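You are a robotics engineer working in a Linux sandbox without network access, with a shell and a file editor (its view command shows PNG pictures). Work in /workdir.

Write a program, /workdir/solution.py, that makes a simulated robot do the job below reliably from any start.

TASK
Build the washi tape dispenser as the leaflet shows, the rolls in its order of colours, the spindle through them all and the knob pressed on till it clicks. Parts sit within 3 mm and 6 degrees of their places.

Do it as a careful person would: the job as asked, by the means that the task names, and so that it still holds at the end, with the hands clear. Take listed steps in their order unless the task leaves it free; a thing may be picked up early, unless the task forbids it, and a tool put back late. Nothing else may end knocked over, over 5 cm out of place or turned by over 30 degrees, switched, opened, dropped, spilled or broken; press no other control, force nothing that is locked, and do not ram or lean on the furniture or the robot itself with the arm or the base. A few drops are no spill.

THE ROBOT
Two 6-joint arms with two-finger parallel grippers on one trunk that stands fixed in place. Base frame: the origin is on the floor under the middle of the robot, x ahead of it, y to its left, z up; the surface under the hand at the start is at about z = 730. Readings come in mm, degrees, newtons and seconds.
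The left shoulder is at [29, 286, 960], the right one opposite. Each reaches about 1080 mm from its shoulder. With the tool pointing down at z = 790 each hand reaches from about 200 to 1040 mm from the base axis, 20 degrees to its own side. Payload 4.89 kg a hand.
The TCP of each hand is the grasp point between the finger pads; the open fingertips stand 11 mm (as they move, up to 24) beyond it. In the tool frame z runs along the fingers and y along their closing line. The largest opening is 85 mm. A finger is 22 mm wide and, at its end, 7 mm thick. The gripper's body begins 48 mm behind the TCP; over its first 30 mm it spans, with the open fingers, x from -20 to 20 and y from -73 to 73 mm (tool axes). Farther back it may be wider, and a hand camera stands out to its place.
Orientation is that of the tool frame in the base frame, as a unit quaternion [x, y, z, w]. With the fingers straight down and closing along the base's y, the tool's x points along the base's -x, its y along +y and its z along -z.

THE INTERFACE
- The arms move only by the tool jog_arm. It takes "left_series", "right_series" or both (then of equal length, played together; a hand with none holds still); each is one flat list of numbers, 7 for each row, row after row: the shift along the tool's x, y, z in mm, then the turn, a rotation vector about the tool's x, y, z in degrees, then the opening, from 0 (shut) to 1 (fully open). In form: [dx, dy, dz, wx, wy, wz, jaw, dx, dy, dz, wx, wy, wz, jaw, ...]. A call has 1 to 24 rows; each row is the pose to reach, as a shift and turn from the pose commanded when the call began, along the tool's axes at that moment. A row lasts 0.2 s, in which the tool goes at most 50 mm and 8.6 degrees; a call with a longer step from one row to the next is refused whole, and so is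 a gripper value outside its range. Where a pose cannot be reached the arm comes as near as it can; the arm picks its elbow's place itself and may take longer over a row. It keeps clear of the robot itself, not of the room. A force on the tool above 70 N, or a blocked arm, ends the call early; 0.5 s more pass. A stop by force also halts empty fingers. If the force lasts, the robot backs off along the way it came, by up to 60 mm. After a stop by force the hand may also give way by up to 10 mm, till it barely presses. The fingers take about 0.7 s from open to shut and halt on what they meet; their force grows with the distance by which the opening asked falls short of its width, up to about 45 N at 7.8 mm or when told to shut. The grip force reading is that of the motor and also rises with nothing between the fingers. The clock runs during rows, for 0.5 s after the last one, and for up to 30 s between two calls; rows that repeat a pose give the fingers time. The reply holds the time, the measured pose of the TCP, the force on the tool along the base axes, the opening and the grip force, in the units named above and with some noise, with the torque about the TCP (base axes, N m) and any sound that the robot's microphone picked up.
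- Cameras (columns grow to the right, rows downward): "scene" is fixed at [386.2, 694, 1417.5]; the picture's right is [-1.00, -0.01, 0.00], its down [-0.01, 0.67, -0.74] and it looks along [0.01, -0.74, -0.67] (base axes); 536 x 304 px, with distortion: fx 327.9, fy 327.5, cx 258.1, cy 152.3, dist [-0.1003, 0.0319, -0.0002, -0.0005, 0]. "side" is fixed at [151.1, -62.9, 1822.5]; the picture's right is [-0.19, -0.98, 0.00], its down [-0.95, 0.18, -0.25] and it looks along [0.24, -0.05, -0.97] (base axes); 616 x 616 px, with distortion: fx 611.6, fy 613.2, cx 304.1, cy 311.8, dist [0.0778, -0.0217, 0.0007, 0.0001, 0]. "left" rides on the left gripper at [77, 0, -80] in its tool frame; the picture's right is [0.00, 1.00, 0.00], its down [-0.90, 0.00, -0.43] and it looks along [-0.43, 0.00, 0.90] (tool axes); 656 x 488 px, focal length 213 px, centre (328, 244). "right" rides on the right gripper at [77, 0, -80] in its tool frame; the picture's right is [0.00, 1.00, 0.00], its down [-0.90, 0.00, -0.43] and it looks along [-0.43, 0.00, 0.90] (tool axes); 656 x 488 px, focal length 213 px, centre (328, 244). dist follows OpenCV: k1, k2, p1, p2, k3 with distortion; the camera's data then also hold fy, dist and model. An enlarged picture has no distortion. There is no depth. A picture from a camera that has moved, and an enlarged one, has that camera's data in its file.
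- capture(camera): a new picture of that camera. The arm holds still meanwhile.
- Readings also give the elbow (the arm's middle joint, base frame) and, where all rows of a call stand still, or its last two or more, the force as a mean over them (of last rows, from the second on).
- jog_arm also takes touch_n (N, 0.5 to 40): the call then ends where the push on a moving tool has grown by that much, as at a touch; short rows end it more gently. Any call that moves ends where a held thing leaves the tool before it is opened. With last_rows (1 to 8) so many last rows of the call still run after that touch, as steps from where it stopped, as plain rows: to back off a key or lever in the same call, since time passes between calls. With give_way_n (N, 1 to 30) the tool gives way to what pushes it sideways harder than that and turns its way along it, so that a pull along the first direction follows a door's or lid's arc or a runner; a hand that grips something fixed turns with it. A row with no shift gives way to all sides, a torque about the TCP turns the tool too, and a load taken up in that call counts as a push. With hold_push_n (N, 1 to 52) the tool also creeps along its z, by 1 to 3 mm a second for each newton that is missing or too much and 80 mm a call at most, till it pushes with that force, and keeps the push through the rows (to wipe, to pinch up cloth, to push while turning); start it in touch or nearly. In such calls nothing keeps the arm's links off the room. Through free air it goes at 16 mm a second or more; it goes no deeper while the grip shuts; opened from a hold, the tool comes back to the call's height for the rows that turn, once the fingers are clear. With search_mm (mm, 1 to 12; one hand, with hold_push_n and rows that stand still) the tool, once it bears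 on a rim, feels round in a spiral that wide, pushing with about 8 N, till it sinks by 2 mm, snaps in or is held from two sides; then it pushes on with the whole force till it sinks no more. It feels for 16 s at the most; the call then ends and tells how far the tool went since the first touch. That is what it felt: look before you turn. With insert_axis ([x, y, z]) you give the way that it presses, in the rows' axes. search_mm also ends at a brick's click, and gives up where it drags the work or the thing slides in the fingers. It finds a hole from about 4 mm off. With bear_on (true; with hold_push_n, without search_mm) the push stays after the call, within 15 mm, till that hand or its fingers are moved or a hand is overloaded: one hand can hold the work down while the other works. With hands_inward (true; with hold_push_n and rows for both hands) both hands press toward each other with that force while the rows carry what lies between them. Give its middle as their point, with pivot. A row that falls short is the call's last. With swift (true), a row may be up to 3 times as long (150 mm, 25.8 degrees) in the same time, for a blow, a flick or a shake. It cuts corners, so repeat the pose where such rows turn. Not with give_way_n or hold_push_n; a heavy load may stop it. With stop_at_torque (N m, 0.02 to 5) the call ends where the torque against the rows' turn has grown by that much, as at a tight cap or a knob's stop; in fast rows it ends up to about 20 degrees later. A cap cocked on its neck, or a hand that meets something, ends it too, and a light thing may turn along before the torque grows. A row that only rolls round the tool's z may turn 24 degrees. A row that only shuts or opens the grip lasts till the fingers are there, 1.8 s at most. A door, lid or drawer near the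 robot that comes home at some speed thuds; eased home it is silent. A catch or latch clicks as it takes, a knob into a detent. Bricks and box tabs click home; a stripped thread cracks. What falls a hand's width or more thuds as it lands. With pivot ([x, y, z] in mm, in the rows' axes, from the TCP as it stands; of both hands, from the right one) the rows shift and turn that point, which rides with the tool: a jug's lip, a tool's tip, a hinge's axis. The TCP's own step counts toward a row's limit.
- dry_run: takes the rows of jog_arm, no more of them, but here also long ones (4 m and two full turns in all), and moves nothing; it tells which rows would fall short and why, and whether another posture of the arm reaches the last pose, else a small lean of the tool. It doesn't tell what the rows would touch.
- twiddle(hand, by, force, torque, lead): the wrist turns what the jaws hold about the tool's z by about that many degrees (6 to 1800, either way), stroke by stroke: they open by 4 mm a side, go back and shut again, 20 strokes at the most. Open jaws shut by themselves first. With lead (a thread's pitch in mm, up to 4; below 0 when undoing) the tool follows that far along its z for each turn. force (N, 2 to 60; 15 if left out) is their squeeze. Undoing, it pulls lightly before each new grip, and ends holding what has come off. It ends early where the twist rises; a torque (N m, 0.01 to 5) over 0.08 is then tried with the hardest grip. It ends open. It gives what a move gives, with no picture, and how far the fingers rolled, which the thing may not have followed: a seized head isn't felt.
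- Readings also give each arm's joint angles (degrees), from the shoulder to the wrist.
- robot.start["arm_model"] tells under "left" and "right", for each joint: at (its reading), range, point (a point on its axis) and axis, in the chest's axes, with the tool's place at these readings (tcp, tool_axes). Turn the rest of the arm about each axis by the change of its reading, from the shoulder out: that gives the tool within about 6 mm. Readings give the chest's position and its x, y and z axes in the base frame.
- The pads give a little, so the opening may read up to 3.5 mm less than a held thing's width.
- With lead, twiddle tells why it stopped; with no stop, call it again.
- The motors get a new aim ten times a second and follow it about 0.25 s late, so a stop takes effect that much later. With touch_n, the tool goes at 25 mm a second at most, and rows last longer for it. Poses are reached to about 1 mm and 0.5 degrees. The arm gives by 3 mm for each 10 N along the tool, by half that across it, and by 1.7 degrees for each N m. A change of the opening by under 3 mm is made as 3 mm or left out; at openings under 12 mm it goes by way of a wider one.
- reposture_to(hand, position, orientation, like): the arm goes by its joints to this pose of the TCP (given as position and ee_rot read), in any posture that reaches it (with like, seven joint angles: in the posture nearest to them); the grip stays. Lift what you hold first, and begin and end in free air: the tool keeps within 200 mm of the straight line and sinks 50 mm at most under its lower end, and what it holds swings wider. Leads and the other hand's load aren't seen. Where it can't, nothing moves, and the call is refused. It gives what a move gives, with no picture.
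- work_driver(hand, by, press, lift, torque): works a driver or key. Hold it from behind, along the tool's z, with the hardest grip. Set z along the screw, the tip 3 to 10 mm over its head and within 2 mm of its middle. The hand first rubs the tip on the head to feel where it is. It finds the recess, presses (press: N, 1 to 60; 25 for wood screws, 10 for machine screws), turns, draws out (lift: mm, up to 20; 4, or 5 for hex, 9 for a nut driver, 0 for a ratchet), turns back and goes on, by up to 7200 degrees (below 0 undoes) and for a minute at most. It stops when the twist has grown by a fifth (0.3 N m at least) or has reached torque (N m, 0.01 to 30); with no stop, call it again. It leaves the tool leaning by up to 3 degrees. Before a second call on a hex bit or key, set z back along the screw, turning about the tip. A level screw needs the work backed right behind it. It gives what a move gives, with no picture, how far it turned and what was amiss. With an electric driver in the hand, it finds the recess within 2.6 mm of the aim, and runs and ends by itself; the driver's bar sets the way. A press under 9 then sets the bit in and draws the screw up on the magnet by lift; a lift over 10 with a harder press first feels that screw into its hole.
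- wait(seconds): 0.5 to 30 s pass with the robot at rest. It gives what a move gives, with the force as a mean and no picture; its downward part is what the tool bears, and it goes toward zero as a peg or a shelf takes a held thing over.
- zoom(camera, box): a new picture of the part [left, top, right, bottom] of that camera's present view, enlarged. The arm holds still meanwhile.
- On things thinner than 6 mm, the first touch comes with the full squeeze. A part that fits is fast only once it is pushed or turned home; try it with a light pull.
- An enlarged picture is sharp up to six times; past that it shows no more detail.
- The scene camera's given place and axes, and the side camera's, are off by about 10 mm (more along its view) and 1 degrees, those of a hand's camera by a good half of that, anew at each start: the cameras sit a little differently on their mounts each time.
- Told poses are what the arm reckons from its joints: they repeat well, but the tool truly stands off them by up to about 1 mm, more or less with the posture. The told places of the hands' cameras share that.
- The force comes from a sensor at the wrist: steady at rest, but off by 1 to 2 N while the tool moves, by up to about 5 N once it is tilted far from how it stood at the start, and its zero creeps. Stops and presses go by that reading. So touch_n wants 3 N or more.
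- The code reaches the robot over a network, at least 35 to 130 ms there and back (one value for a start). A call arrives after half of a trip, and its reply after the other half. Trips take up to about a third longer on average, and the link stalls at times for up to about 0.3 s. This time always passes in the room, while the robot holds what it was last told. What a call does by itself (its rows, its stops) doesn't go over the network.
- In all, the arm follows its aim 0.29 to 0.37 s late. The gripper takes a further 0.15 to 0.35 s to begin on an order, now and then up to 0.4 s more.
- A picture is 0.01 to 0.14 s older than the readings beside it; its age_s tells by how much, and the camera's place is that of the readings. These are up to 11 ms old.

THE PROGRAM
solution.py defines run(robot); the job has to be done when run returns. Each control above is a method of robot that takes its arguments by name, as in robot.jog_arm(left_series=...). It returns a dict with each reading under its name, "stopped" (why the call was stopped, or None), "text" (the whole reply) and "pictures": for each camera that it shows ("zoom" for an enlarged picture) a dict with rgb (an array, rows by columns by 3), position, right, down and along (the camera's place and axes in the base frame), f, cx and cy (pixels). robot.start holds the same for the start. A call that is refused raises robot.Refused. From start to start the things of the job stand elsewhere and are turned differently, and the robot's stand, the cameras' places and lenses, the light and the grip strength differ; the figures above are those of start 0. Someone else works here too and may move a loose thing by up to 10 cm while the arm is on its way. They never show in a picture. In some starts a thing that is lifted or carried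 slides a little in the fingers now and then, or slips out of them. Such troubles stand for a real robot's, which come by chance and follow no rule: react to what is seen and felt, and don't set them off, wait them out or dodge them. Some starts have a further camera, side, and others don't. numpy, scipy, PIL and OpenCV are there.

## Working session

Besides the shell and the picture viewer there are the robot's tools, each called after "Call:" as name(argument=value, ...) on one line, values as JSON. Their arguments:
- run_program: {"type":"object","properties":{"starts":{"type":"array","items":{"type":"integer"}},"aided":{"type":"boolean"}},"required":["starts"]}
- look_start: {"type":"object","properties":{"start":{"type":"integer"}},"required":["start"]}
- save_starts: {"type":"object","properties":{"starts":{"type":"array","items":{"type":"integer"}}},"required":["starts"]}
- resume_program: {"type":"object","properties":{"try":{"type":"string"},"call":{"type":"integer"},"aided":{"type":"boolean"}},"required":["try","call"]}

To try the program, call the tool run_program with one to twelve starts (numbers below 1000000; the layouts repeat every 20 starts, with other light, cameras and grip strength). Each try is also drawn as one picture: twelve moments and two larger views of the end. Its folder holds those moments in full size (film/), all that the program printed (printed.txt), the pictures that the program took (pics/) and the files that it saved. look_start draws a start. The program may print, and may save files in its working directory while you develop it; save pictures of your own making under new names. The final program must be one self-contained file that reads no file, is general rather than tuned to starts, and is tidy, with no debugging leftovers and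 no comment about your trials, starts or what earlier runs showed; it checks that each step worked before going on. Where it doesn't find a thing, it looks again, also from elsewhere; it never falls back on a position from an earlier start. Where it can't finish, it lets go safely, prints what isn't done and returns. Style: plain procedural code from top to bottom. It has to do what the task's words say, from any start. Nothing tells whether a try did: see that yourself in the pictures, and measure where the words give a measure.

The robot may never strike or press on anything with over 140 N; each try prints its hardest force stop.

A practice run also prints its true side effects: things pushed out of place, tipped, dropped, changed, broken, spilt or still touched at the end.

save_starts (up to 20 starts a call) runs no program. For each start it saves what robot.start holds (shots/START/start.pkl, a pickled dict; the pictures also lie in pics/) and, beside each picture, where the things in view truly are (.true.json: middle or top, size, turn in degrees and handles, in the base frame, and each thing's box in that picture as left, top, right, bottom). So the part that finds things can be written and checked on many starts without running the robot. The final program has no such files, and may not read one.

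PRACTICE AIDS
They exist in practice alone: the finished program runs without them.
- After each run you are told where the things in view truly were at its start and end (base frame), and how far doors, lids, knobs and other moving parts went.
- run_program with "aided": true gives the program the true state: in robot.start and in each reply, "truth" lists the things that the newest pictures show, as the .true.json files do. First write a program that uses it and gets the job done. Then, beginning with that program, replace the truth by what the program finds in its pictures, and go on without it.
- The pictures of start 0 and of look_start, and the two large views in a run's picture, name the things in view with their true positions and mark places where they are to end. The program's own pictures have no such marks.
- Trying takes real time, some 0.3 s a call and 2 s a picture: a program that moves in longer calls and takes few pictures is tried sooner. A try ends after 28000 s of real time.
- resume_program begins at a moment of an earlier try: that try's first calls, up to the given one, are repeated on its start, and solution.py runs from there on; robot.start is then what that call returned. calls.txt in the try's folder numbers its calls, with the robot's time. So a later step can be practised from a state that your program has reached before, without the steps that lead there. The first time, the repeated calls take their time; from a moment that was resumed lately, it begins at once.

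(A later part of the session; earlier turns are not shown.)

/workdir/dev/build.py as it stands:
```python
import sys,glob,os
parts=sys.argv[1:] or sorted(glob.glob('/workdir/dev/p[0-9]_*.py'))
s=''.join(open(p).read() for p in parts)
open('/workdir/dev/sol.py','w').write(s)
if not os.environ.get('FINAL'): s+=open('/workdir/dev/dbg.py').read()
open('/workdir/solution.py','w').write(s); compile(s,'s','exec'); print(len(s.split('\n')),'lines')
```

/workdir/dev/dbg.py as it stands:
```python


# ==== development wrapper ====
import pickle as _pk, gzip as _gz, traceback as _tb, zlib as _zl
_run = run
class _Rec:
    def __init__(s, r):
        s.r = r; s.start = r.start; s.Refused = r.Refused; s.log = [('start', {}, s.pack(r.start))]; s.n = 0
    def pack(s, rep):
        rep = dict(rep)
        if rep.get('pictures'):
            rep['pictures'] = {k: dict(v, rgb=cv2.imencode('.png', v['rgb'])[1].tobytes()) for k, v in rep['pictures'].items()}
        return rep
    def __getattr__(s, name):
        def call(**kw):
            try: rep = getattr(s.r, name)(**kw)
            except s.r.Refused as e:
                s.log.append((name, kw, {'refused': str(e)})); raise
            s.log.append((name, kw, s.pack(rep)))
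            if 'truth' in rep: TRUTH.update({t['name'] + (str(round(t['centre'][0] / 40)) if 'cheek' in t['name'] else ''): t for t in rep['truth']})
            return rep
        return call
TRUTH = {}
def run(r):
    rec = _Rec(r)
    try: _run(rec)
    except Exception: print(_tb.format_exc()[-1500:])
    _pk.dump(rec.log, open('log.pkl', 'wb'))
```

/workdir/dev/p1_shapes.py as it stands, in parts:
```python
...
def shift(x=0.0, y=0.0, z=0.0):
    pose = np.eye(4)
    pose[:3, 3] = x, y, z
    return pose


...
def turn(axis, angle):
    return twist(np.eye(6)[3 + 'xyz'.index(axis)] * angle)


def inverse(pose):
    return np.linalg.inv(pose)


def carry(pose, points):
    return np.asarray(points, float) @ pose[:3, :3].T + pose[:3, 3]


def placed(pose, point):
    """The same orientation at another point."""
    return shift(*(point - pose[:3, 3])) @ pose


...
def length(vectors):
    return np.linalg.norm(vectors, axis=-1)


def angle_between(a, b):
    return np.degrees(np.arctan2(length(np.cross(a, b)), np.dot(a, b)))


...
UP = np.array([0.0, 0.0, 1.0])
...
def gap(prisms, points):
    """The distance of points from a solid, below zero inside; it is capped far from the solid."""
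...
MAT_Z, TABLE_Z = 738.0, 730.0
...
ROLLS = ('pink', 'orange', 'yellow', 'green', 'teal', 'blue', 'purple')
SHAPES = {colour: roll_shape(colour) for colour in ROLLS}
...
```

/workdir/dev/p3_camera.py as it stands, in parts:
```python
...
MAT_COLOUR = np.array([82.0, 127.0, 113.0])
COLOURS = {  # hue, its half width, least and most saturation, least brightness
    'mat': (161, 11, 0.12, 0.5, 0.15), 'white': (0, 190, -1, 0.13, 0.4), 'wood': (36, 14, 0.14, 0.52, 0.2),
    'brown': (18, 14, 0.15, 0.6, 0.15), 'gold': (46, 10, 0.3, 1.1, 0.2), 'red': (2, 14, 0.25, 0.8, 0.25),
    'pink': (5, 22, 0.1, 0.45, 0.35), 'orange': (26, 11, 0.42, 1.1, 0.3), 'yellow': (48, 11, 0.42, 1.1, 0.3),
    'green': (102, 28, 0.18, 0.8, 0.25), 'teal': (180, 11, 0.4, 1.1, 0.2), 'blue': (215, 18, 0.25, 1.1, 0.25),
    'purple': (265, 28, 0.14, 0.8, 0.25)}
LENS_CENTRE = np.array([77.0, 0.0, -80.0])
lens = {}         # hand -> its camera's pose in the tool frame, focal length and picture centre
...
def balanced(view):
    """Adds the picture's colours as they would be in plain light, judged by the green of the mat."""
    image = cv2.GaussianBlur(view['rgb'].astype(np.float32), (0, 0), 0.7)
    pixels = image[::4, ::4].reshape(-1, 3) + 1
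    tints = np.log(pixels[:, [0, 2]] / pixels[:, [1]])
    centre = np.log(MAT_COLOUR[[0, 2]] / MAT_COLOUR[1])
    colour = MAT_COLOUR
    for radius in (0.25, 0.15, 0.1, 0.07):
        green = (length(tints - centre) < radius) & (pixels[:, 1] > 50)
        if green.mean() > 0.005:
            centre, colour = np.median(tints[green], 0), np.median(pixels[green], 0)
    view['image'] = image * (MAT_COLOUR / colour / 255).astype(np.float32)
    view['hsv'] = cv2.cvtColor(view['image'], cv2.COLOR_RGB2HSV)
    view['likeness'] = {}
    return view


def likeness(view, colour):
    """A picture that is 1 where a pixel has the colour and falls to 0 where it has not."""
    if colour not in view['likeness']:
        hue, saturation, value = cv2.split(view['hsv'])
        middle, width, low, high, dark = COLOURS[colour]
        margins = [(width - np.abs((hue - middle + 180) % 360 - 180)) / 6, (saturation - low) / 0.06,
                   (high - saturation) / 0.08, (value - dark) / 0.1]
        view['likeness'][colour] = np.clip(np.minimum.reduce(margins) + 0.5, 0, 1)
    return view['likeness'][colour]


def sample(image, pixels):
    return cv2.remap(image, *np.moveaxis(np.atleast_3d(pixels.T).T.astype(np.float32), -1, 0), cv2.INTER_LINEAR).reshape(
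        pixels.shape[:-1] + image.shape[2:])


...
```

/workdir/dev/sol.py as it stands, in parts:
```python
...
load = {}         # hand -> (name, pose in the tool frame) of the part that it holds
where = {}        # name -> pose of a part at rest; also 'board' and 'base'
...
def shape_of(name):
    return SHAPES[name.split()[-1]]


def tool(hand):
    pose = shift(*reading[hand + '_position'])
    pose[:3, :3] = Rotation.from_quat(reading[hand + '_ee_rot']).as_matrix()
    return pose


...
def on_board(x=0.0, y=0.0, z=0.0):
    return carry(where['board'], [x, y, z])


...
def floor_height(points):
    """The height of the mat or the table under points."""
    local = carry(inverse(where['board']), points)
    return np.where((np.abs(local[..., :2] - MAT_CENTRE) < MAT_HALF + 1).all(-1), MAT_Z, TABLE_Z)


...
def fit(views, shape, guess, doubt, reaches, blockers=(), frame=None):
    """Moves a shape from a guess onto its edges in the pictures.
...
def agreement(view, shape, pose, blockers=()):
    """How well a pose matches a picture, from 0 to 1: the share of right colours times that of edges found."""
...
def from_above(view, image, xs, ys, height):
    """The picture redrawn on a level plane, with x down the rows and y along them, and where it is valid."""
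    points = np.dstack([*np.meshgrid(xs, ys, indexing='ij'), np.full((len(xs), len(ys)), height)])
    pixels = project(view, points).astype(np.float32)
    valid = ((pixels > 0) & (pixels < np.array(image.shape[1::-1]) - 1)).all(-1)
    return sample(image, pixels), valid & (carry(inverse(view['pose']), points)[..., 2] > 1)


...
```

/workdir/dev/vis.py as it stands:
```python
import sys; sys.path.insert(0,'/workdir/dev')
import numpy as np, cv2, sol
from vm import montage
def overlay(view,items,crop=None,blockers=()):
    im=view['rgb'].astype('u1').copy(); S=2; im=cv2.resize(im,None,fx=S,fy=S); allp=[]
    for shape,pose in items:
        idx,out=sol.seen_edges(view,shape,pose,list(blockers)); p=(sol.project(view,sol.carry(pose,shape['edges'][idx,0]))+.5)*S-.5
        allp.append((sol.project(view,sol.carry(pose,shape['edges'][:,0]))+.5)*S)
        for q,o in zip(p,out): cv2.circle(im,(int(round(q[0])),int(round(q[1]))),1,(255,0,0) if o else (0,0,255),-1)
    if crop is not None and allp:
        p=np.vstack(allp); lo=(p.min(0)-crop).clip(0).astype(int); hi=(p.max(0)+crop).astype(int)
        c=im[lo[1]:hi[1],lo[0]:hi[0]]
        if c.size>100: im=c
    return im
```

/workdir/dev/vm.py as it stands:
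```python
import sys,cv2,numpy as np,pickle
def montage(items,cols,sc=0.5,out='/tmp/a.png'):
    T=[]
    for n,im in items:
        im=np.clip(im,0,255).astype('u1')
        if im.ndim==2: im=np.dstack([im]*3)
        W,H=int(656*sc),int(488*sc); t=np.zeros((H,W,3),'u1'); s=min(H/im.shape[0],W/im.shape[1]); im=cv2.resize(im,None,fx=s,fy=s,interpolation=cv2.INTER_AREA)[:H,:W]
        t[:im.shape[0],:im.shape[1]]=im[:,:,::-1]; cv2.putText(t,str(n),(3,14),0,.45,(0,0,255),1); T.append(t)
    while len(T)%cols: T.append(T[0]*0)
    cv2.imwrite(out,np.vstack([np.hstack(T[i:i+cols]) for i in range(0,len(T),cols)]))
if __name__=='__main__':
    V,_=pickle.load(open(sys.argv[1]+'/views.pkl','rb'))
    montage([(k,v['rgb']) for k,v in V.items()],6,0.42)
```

View /tmp/a.png

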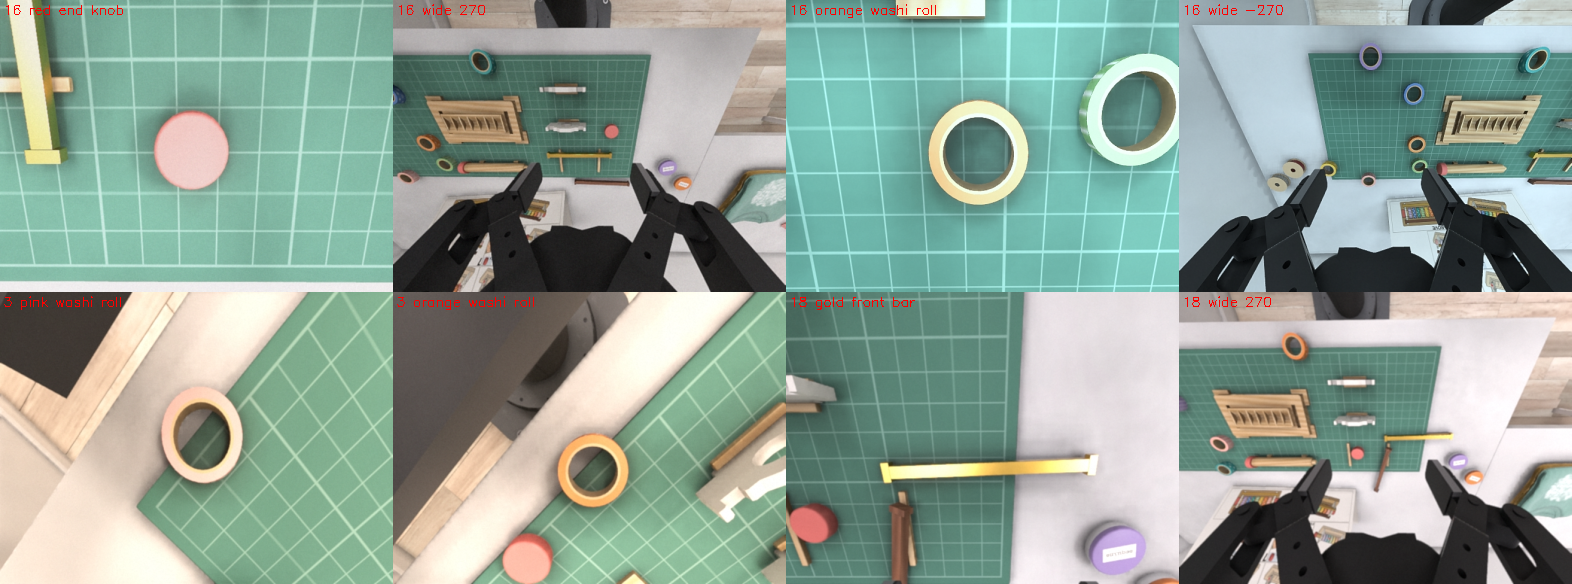

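```bash
cd /workdir
python3 - <<'E'
s=open('dev/p3_camera.py').read()
old=s[s.index('COLOURS = {'):s.index('LENS_CENTRE =')]
s=s.replace(old,'''COLOURS = {  # hue and its half width, least and most saturation, least brightness, and red, green and blue in full light
    'mat': (161, 11, 0.12, 0.48, 0.15, (0, 0, 0)),
    'white': (0, 190, -1, 0.14, 0.3, (0, 0, 0)),
    'wood': (37, 13, 0.16, 0.52, 0.15, (0.80, 0.70, 0.53)),
    'brown': (17, 12, 0.17, 0.6, 0.12, (0, 0, 0)),
    'gold': (48, 13, 0.3, 1.1, 0.15, (0.95, 0.82, 0.40)),
    'red': (2, 13, 0.3, 0.8, 0.2, (0.90, 0.51, 0.49)),
    'pink': (3, 18, 0.12, 0.42, 0.3, (0.92, 0.69, 0.67)),
    'orange': (25, 10, 0.44, 1.1, 0.25, (0.90, 0.57, 0.33)),
    'yellow': (48, 10, 0.46, 1.1, 0.25, (0.92, 0.79, 0.33)),
    'green': (104, 28, 0.18, 0.8, 0.2, (0.60, 0.80, 0.56)),
    'teal': (180, 11, 0.42, 1.1, 0.15, (0, 0, 0)),
    'blue': (215, 18, 0.27, 1.1, 0.2, (0.41, 0.57, 0.80)),
    'purple': (262, 26, 0.15, 0.8, 0.2, (0.71, 0.63, 0.87))}
''')
s=s.replace('''    view['image'] = image * (MAT_COLOUR / colour / 255).astype(np.float32)
    view['hsv'] = cv2.cvtColor(view['image'], cv2.COLOR_RGB2HSV)
    view['likeness'] = {}
''','''    view['image'] = image * (MAT_COLOUR / colour / 255).astype(np.float32)
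    burnt = (view['image'] > 0.94 * np.percentile(view['image'][::3, ::3], 99.8, axis=(0, 1)).max()) | (image > 248)
    view['burnt'] = burnt & ~burnt.all(2, keepdims=True)
    view['likeness'] = {}
''')
s=s.replace('''        hue, saturation, value = cv2.split(view['hsv'])
        middle, width, low, high, dark = COLOURS[colour]
''','''        middle, width, low, high, dark, lit = COLOURS[colour]
        restored = np.maximum(view['image'], view['burnt'] * np.float32(lit))
        hue, saturation, value = cv2.split(cv2.cvtColor(restored, cv2.COLOR_RGB2HSV))
''').replace('''falls to 0 where it has not."""''','''falls to 0 where it has not; overexposure is allowed for."""''')
s=s.replace('''    return cv2.remap(image, *np.moveaxis(np.atleast_3d(pixels.T).T.astype(np.float32), -1, 0), cv2.INTER_LINEAR).reshape(
        pixels.shape[:-1] + image.shape[2:])
''','''    grid = pixels.reshape(len(pixels), -1, 2).astype(np.float32)
    return cv2.remap(image, grid, None, cv2.INTER_LINEAR).reshape(pixels.shape[:-1] + image.shape[2:])
''')
open('dev/p3_camera.py','w').write(s)
E
cat > dev/p6_find.py <<'E'
# ---------------------------------------------------------------- finding parts

CELL = 2.0
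RESTS = {  # how a part can lie: its turn, the height of its origin, and the yaws to try
    'roll': [(np.eye(4), 7.5, [0]), (turn('x', 90), 21.5, range(0, 180, 15))],
    'knob': [(np.eye(4), 8, [0]), (turn('x', 90), 17, range(0, 180, 15))],
    'rail': [(np.eye(4), 6, range(0, 180, 3))],
    'spindle': [(turn('x', -90), 17, range(0, 360, 5))],
    'cheek': [(np.eye(4), 33.5, range(0, 180, 6)), (turn('x', 90), 4, range(0, 360, 12))]}
WIDE, NARROW = [6, 4, 2.5, 1.5, 1.2, 1], [1.5, 1.2, 1, 1]


def kind(name):
    return 'roll' if name in ROLLS else 'rail' if name == 'bar' else name.split()[-1]


def others(name):
    """The shapes and poses of everything else that may hide a part."""
    things = [(shape_of(other), pose) for other, pose in where.items() if other not in (name, 'board')]
    return things + [(shape_of(held), tool(hand) @ grip) for hand, (held, grip) in load.items() if held != name]


def footprints(shape, rest):
    """For each colour of a shape, where it shows from straight above."""
    span = np.arange(-1, 1.001, 1 / (shape['radius'] // CELL + 8)) * (shape['radius'] // CELL + 8) * CELL
    grid = carry(inverse(rest), np.stack(np.meshgrid(span, span, np.arange(-34, 25, 3.0), indexing='ij'), -1))
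    masks = {}
    for piece in shape['prisms']:
        masks[piece['colour']] = masks.get(piece['colour'], 0) | (gap([piece], grid) < 0).any(2)
    return {colour: mask.astype(np.uint8) for colour, mask in masks.items()}


def guesses(view, name, centre, reach):
    """The likeliest poses of a part in an area, from the pattern of its colours."""
    shape, found = shape_of(name), []
    xs, ys = (np.arange(c - r - shape['radius'], c + r + shape['radius'], CELL) for c, r in zip(centre, reach))
    for rest, height, yaws in RESTS[kind(name)]:
        masks = footprints(shape, rest)
        main = max(masks, key=lambda colour: masks[colour].sum())
        border = cv2.dilate(masks[main], np.ones((11, 11))) - cv2.dilate(masks[main], np.ones((5, 5)))
        kernels = {colour: mask / mask.sum() * (1.0 if colour == main else 0.3) for colour, mask in masks.items()}
        kernels[main] = kernels[main] - 0.8 * border / border.sum()
        maps = {colour: np.multiply(*from_above(view, likeness(view, colour), xs, ys, MAT_Z + height + 4)) for colour in masks}
        size = len(border)
        scores = np.array([sum(cv2.filter2D(maps[colour], -1, cv2.warpAffine(
            kernel, cv2.getRotationMatrix2D((size // 2, size // 2), yaw, 1), (size, size)), borderType=cv2.BORDER_CONSTANT)
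            for colour, kernel in kernels.items()) for yaw in yaws])
        best = scores.max(0)
        for _ in range(3):
            row, column = np.unravel_index(best.argmax(), best.shape)
            point = np.array([xs[row], ys[column], 0])
            pose = shift(*point + UP * (floor_height(point) + height)) @ turn('z', yaws[scores[:, row, column].argmax()]) @ rest
            found.append((best[row, column], pose))
            cv2.circle(best, (column, row), int(shape['radius'] / CELL / 2) + 5, 0, -1)
    return [pose for score, pose in sorted(found, key=lambda item: -item[0])[:4] if score > 0.2]


def match(views, name, pose):
    return np.mean([agreement(view, shape_of(name), pose, others(name)) for view in views])


def variants(name, pose):
    """Other ways in which a part may lie that look much the same from above."""
    if kind(name) == 'rail':
        return [pose @ turn('y', angle) for angle in (30, -30, 60, -60, 90)]
    if kind(name) in ('roll', 'knob'):
        return [placed(turn('z', yaw) @ turn('x', 18) @ turn('z', -yaw) @ pose, pose[:3, 3]) for yaw in range(0, 360, 60)]
    return []


def refine(views, name, guess, thorough=True):
    """The pose of a part at rest near a guess, and how well it matches."""
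    shape, blockers = shape_of(name), others(name)
    tilt = 2 if kind(name) in ('cheek', 'spindle') else 8
    trials = [(guess, [4, 4, 0.5, 0.3, 0.3, 6], WIDE), (guess, [1.5, 1.5, 1, 1, 1, 1], NARROW),
              (guess, [5, 5, 5, tilt, tilt, 6], [10] + WIDE)]
    fits = [fit(views, shape, start, doubt, reaches, blockers, np.eye(4)) for start, doubt, reaches in trials]
    scores = [match(views, name, pose) for pose in fits]
    if thorough and (max(scores) < 0.8 or kind(name) == 'rail'):
        for start in variants(name, fits[np.argmax(scores)]):
            fits.append(fit(views, shape, start, [4, 4, 4, tilt, tilt, 4], WIDE[1:], blockers, np.eye(4)))
            scores.append(match(views, name, fits[-1]))
    return fits[np.argmax(scores)], max(scores)


def seek(views, name, centre, reach):
    """The best match for a part in an area, over several pictures."""
    found = []
    for view in views:
        for guess in guesses(view, name, centre, reach):
            pose, score = refine([view], name, guess, thorough=False)
            taken = any(length(pose[:3, 3] - where[other][:3, 3]) < 12 for other in where if kind(other) == kind(name) and other != name)
            if not taken:
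                found.append((pose, score))
            if score > 0.7 and not taken:
                break
    return max(found, key=lambda item: item[1], default=(None, 0.0))


E
cat > dev/t10.py <<'E'
from vis import *; from sol import *; import pickle, time, sys
D=pickle.load(open('dev/data1.pkl','rb')); GT=pickle.load(open('dev/gt1.pkl','rb')); it=[]
def key(n): return 'cheek' if 'cheek' in n else n.split()[0] if 'roll' in n else n.split()[-1]
for s,(V,T,b) in D.items():
    where.clear(); where['board']=where['base']=b; t0=time.time(); line_=[]
    for v in V.values(): balanced(v)
    for n,v in V.items():
        if 'truth' not in v: continue
        k=key(n); nm=k if k!='cheek' else n[-1]+' cheek'; tr=v['truth']
        W=[V['wide -270'],V['wide 0']] if k in ROLLS else [V['wide 270'],V['wide 0']]
        p,sc=seek(W,nm,on_board(20)[:2],(200,460))
        if p is None: line_.append(k+' NONE'); continue
        if k=='cheek':
            where[nm]=p; n,v=min(((a,c) for a,c in V.items() if 'cheek' in a),key=lambda e:length(GT[s,e[0]][:3,3]-p[:3,3]))
        e0=length(p[:3,3]-GT[s,n][:3,3])
        q,sc2=refine([v],nm,p); e=q[:3,3]-GT[s,n][:3,3]; tilt=angle_between(q[:3,2],UP); tilt=min(tilt,180-tilt)
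        line_.append('%s %.2f e%.0f > %.2f xy%.1f z%.1f t%.0f/%d'%(k,sc,e0,sc2,length(e[:2]),e[2],tilt,tr['tilt']))
        it.append(('%d %s %.2f'%(s,k,sc2),overlay(v,[(SHAPES[k],q)],25)))
    print(s,round(time.time()-t0),' | '.join(line_))
E
python3 dev/build.py dev/p[1-6]* dev/x_survey.py && python3 dev/t10.py
```

```text
918 lines
0 19 cheek 0.74 e0 > 0.96 xy0.3 z0.2 t1/0 | cheek 0.85 e1 > 0.96 xy0.3 z0.4 t0/0 | bar 0.59 e1 > 0.85 xy1.6 z-0.1 t2/0 | rail 0.40 e8 > 0.84 xy1.2 z-4.7 t2/0 | knob 0.71 e3 > 0.99 xy0.5 z-0.8 t6/0 | pink 0.52 e2 > 0.90 xy0.1 z0.3 t23/22 | orange 0.45 e2 > 0.89 xy0.2 z2.0 t1/0 | yellow 0.50 e7 > 0.95 xy0.3 z1.6 t0/0 | green 0.49 e4 > 0.95 xy0.1 z0.9 t1/0 | teal 0.30 e3 > 0.94 xy0.3 z1.9 t1/0 | blue 0.35 e2 > 0.95 xy0.3 z1.2 t1/0 | purple 0.41 e3 > 0.94 xy0.1 z0.5 t0/0 | spindle 0.82 e5 > 0.75 xy0.7 z-0.2 t88/90
3 19 cheek 0.88 e1 > 0.89 xy0.2 z-0.4 t0/0 | cheek 0.68 e290 > 0.00 xy290.2 z-7.8 t0/0 | bar 0.49 e416 > 0.00 xy416.4 z0.0 t0/0 | rail 0.52 e1 > 0.90 xy0.2 z-0.7 t1/0 | knob 0.77 e1 > 0.99 xy0.8 z-2.0 t0/0 | pink 0.55 e3 > 0.81 xy0.2 z0.0 t0/0 | orange 0.40 e1 > 0.85 xy0.2 z1.5 t1/0 | yellow 0.21 e1 > 0.93 xy0.2 z1.0 t0/0 | green 0.46 e1 > 0.92 xy0.1 z1.0 t0/0 | teal 0.45 e11 > 0.89 xy0.1 z1.1 t15/15 | blue 0.52 e3 > 0.91 xy0.0 z0.8 t0/0 | purple 0.44 e1 > 0.93 xy0.2 z1.0 t1/0 | spindle 0.77 e2 > 0.80 xy0.7 z-1.2 t90/90
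8 20 cheek 0.84 e1 > 0.90 xy0.2 z-0.6 t0/0 | cheek 0.60 e345 > 0.00 xy345.1 z-6.6 t0/0 | bar 0.71 e3 > 0.93 xy0.8 z-1.4 t2/0 | rail 0.52 e5 > 0.84 xy1.1 z-4.2 t0/0 | knob 0.74 e2 > 0.73 xy0.2 z-1.6 t0/0 | pink 0.48 e2 > 0.92 xy0.1 z0.6 t0/0 | orange 0.57 e2 > 0.93 xy0.2 z1.0 t0/0 | yellow 0.64 e14 > 0.94 xy0.0 z0.1 t0/0 | green 0.51 e3 > 0.90 xy0.1 z0.8 t0/0 | teal 0.46 e6 > 0.93 xy0.3 z1.8 t0/0 | blue 0.42 e1 > 0.92 xy0.2 z1.0 t0/0 | purple 0.51 e3 > 0.86 xy0.1 z-0.1 t13/13 | spindle 0.84 e5 > 0.75 xy0.4 z-1.9 t89/90
13 19 cheek 0.85 e1 > 0.93 xy0.1 z-0.7 t0/0 | cheek 0.34 e383 > 0.00 xy381.6 z-33.6 t90/0 | bar 0.38 e11 > 0.52 xy2.4 z-7.6 t10/0 | rail 0.60 e12 > 0.70 xy6.9 z-7.0 t16/14 | knob 0.72 e4 > 0.97 xy0.5 z-2.8 t18/17 | pink 0.50 e3 > 0.78 xy0.1 z0.6 t0/0 | orange 0.51 e2 > 0.97 xy0.1 z1.0 t0/0 | yellow 0.50 e1 > 0.98 xy0.1 z0.7 t0/0 | green 0.48 e4 > 0.96 xy0.1 z0.4 t0/0 | teal 0.39 e2 > 0.97 xy0.1 z0.8 t0/0 | blue 0.45 e3 > 0.97 xy0.1 z0.7 t0/0 | purple 0.35 e2 > 0.96 xy0.1 z0.4 t0/0 | spindle 0.81 e4 > 0.78 xy0.5 z-1.5 t89/90
16 18 cheek 0.83 e1 > 0.91 xy0.3 z0.2 t0/0 | cheek 0.19 e292 > 0.00 xy289.4 z-35.0 t90/0 | bar 0.52 e8 > 0.50 xy2.1 z-3.0 t5/0 | rail 0.66 e3 > 0.94 xy0.3 z0.2 t87/90 | knob 0.75 e1 > 0.05 xy1.2 z-1.2 t17/0 | pink 0.52 e4 > 0.98 xy0.0 z0.4 t0/0 | orange 0.47 e2 > 0.76 xy0.1 z0.5 t0/0 | yellow 0.47 e7 > 0.98 xy0.1 z0.4 t0/0 | green 0.41 e2 > 0.97 xy0.1 z0.6 t0/0 | teal 0.53 e0 > 0.94 xy0.1 z0.8 t0/0 | blue 0.39 e2 > 0.97 xy0.0 z0.4 t1/0 | purple 0.43 e0 > 0.98 xy0.0 z0.2 t0/0 | spindle 0.81 e5 > 0.79 xy0.7 z-0.2 t88/90
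18 19 cheek 0.77 e0 > 0.87 xy0.1 z0.2 t0/0 | cheek 0.48 e228 > 0.00 xy228.1 z-8.8 t0/0 | bar 0.54 e3 > 0.33 xy2.2 z1.2 t10/0 | rail 0.67 e3 > 0.88 xy0.6 z-1.2 t20/23 | knob 0.67 e1 > 0.98 xy0.0 z-0.6 t0/0 | pink 0.43 e2 > 0.93 xy0.1 z0.6 t0/0 | orange 0.58 e1 > 0.97 xy0.2 z1.0 t0/0 | yellow 0.47 e1 > 0.97 xy0.2 z0.9 t0/0 | green 0.54 e7 > 0.96 xy0.1 z-0.1 t18/18 | teal 0.28 e4 > 0.97 xy0.1 z0.6 t1/0 | blue 0.43 e6 > 0.92 xy0.1 z-0.4 t18/19 | purple 0.41 e2 > 0.98 xy0.1 z0.6 t1/0 | spindle 0.76 e4 > 0.82 xy1.3 z-1.5 t89/90
```

```bash
cd /workdir && ls -la . dev
```

```text
.:
total 108
drwxr-xr-x  7 agent agent  4096 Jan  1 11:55 .
drwxr-xr-x 22 root  root   4096 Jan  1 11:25 ..
-rw-r--r--  1 agent agent 28524 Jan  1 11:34 alltruth.txt
drwxr-xr-x  2 agent agent  4096 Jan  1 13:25 dev
drwxr-xr-x  2 agent agent  4096 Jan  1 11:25 pics
drwxr-xr-x 21 agent agent  4096 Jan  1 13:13 runs
drwxr-xr-x 22 agent agent  4096 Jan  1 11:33 shots
-rw-r--r--  1 agent agent 43744 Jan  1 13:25 solution.py
drwxr-xr-x  3 agent agent  4096 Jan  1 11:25 start0

dev:
total 248036
drwxr-xr-x 2 agent agent      4096 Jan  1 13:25 .
drwxr-xr-x 7 agent agent      4096 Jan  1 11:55 ..
-rw-r--r-- 1 agent agent       339 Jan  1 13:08 build.py
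-rw-r--r-- 1 agent agent  51904191 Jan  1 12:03 cal0.pkl
-rw-r--r-- 1 agent agent      2130 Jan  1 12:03 cal0.py
-rw-r--r-- 1 agent agent  51904191 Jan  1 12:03 cal1.pkl
-rw-r--r-- 1 agent agent      1417 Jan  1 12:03 cal1.py
-rw-r--r-- 1 agent agent 149958284 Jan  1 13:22 data1.pkl
-rw-r--r-- 1 agent agent      1090 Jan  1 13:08 dbg.py
-rw-r--r-- 1 agent agent      2610 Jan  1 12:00 explore_lib.py
-rw-r--r-- 1 agent agent     14305 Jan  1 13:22 gt1.pkl
-rw-r--r-- 1 agent agent      2336 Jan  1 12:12 lib2.py
-rw-r--r-- 1 agent agent      1347 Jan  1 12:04 m2.py
-rw-r--r-- 1 agent agent      2305 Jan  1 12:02 meas.py
-rw-r--r-- 1 agent agent       682 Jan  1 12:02 mont.py
-rw-r--r-- 1 agent agent      9364 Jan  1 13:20 p1_shapes.py
-rw-r--r-- 1 agent agent      8139 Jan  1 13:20 p2_motion.py
-rw-r--r-- 1 agent agent      5522 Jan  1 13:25 p3_camera.py
-rw-r--r-- 1 agent agent      7565 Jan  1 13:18 p4_fit.py
-rw-r--r-- 1 agent agent      4967 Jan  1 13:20 p5_board.py
-rw-r--r-- 1 agent agent      5271 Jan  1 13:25 p6_find.py
-rw-r--r-- 1 agent agent     42654 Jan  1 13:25 sol.py
-rw-r--r-- 1 agent agent       811 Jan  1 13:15 t1.py
-rw-r--r-- 1 agent agent      1264 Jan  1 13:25 t10.py
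-rw-r--r-- 1 agent agent      1586 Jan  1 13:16 t2.py
-rw-r--r-- 1 agent agent      1077 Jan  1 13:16 t3.py
-rw-r--r-- 1 agent agent       609 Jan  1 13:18 t4.py
-rw-r--r-- 1 agent agent      1251 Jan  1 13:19 t5.py
-rw-r--r-- 1 agent agent      1209 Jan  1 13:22 t6.py
-rw-r--r-- 1 agent agent       591 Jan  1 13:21 t7.py
-rw-r--r-- 1 agent agent      1589 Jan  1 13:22 t8.py
-rw-r--r-- 1 agent agent       470 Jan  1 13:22 t9.py
-rw-r--r-- 1 agent agent      1294 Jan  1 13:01 truth.py
-rw-r--r-- 1 agent agent       804 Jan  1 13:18 vis.py
-rw-r--r-- 1 agent agent       745 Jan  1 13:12 vm.py
-rw-r--r-- 1 agent agent      1826 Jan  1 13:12 x_survey.py
```

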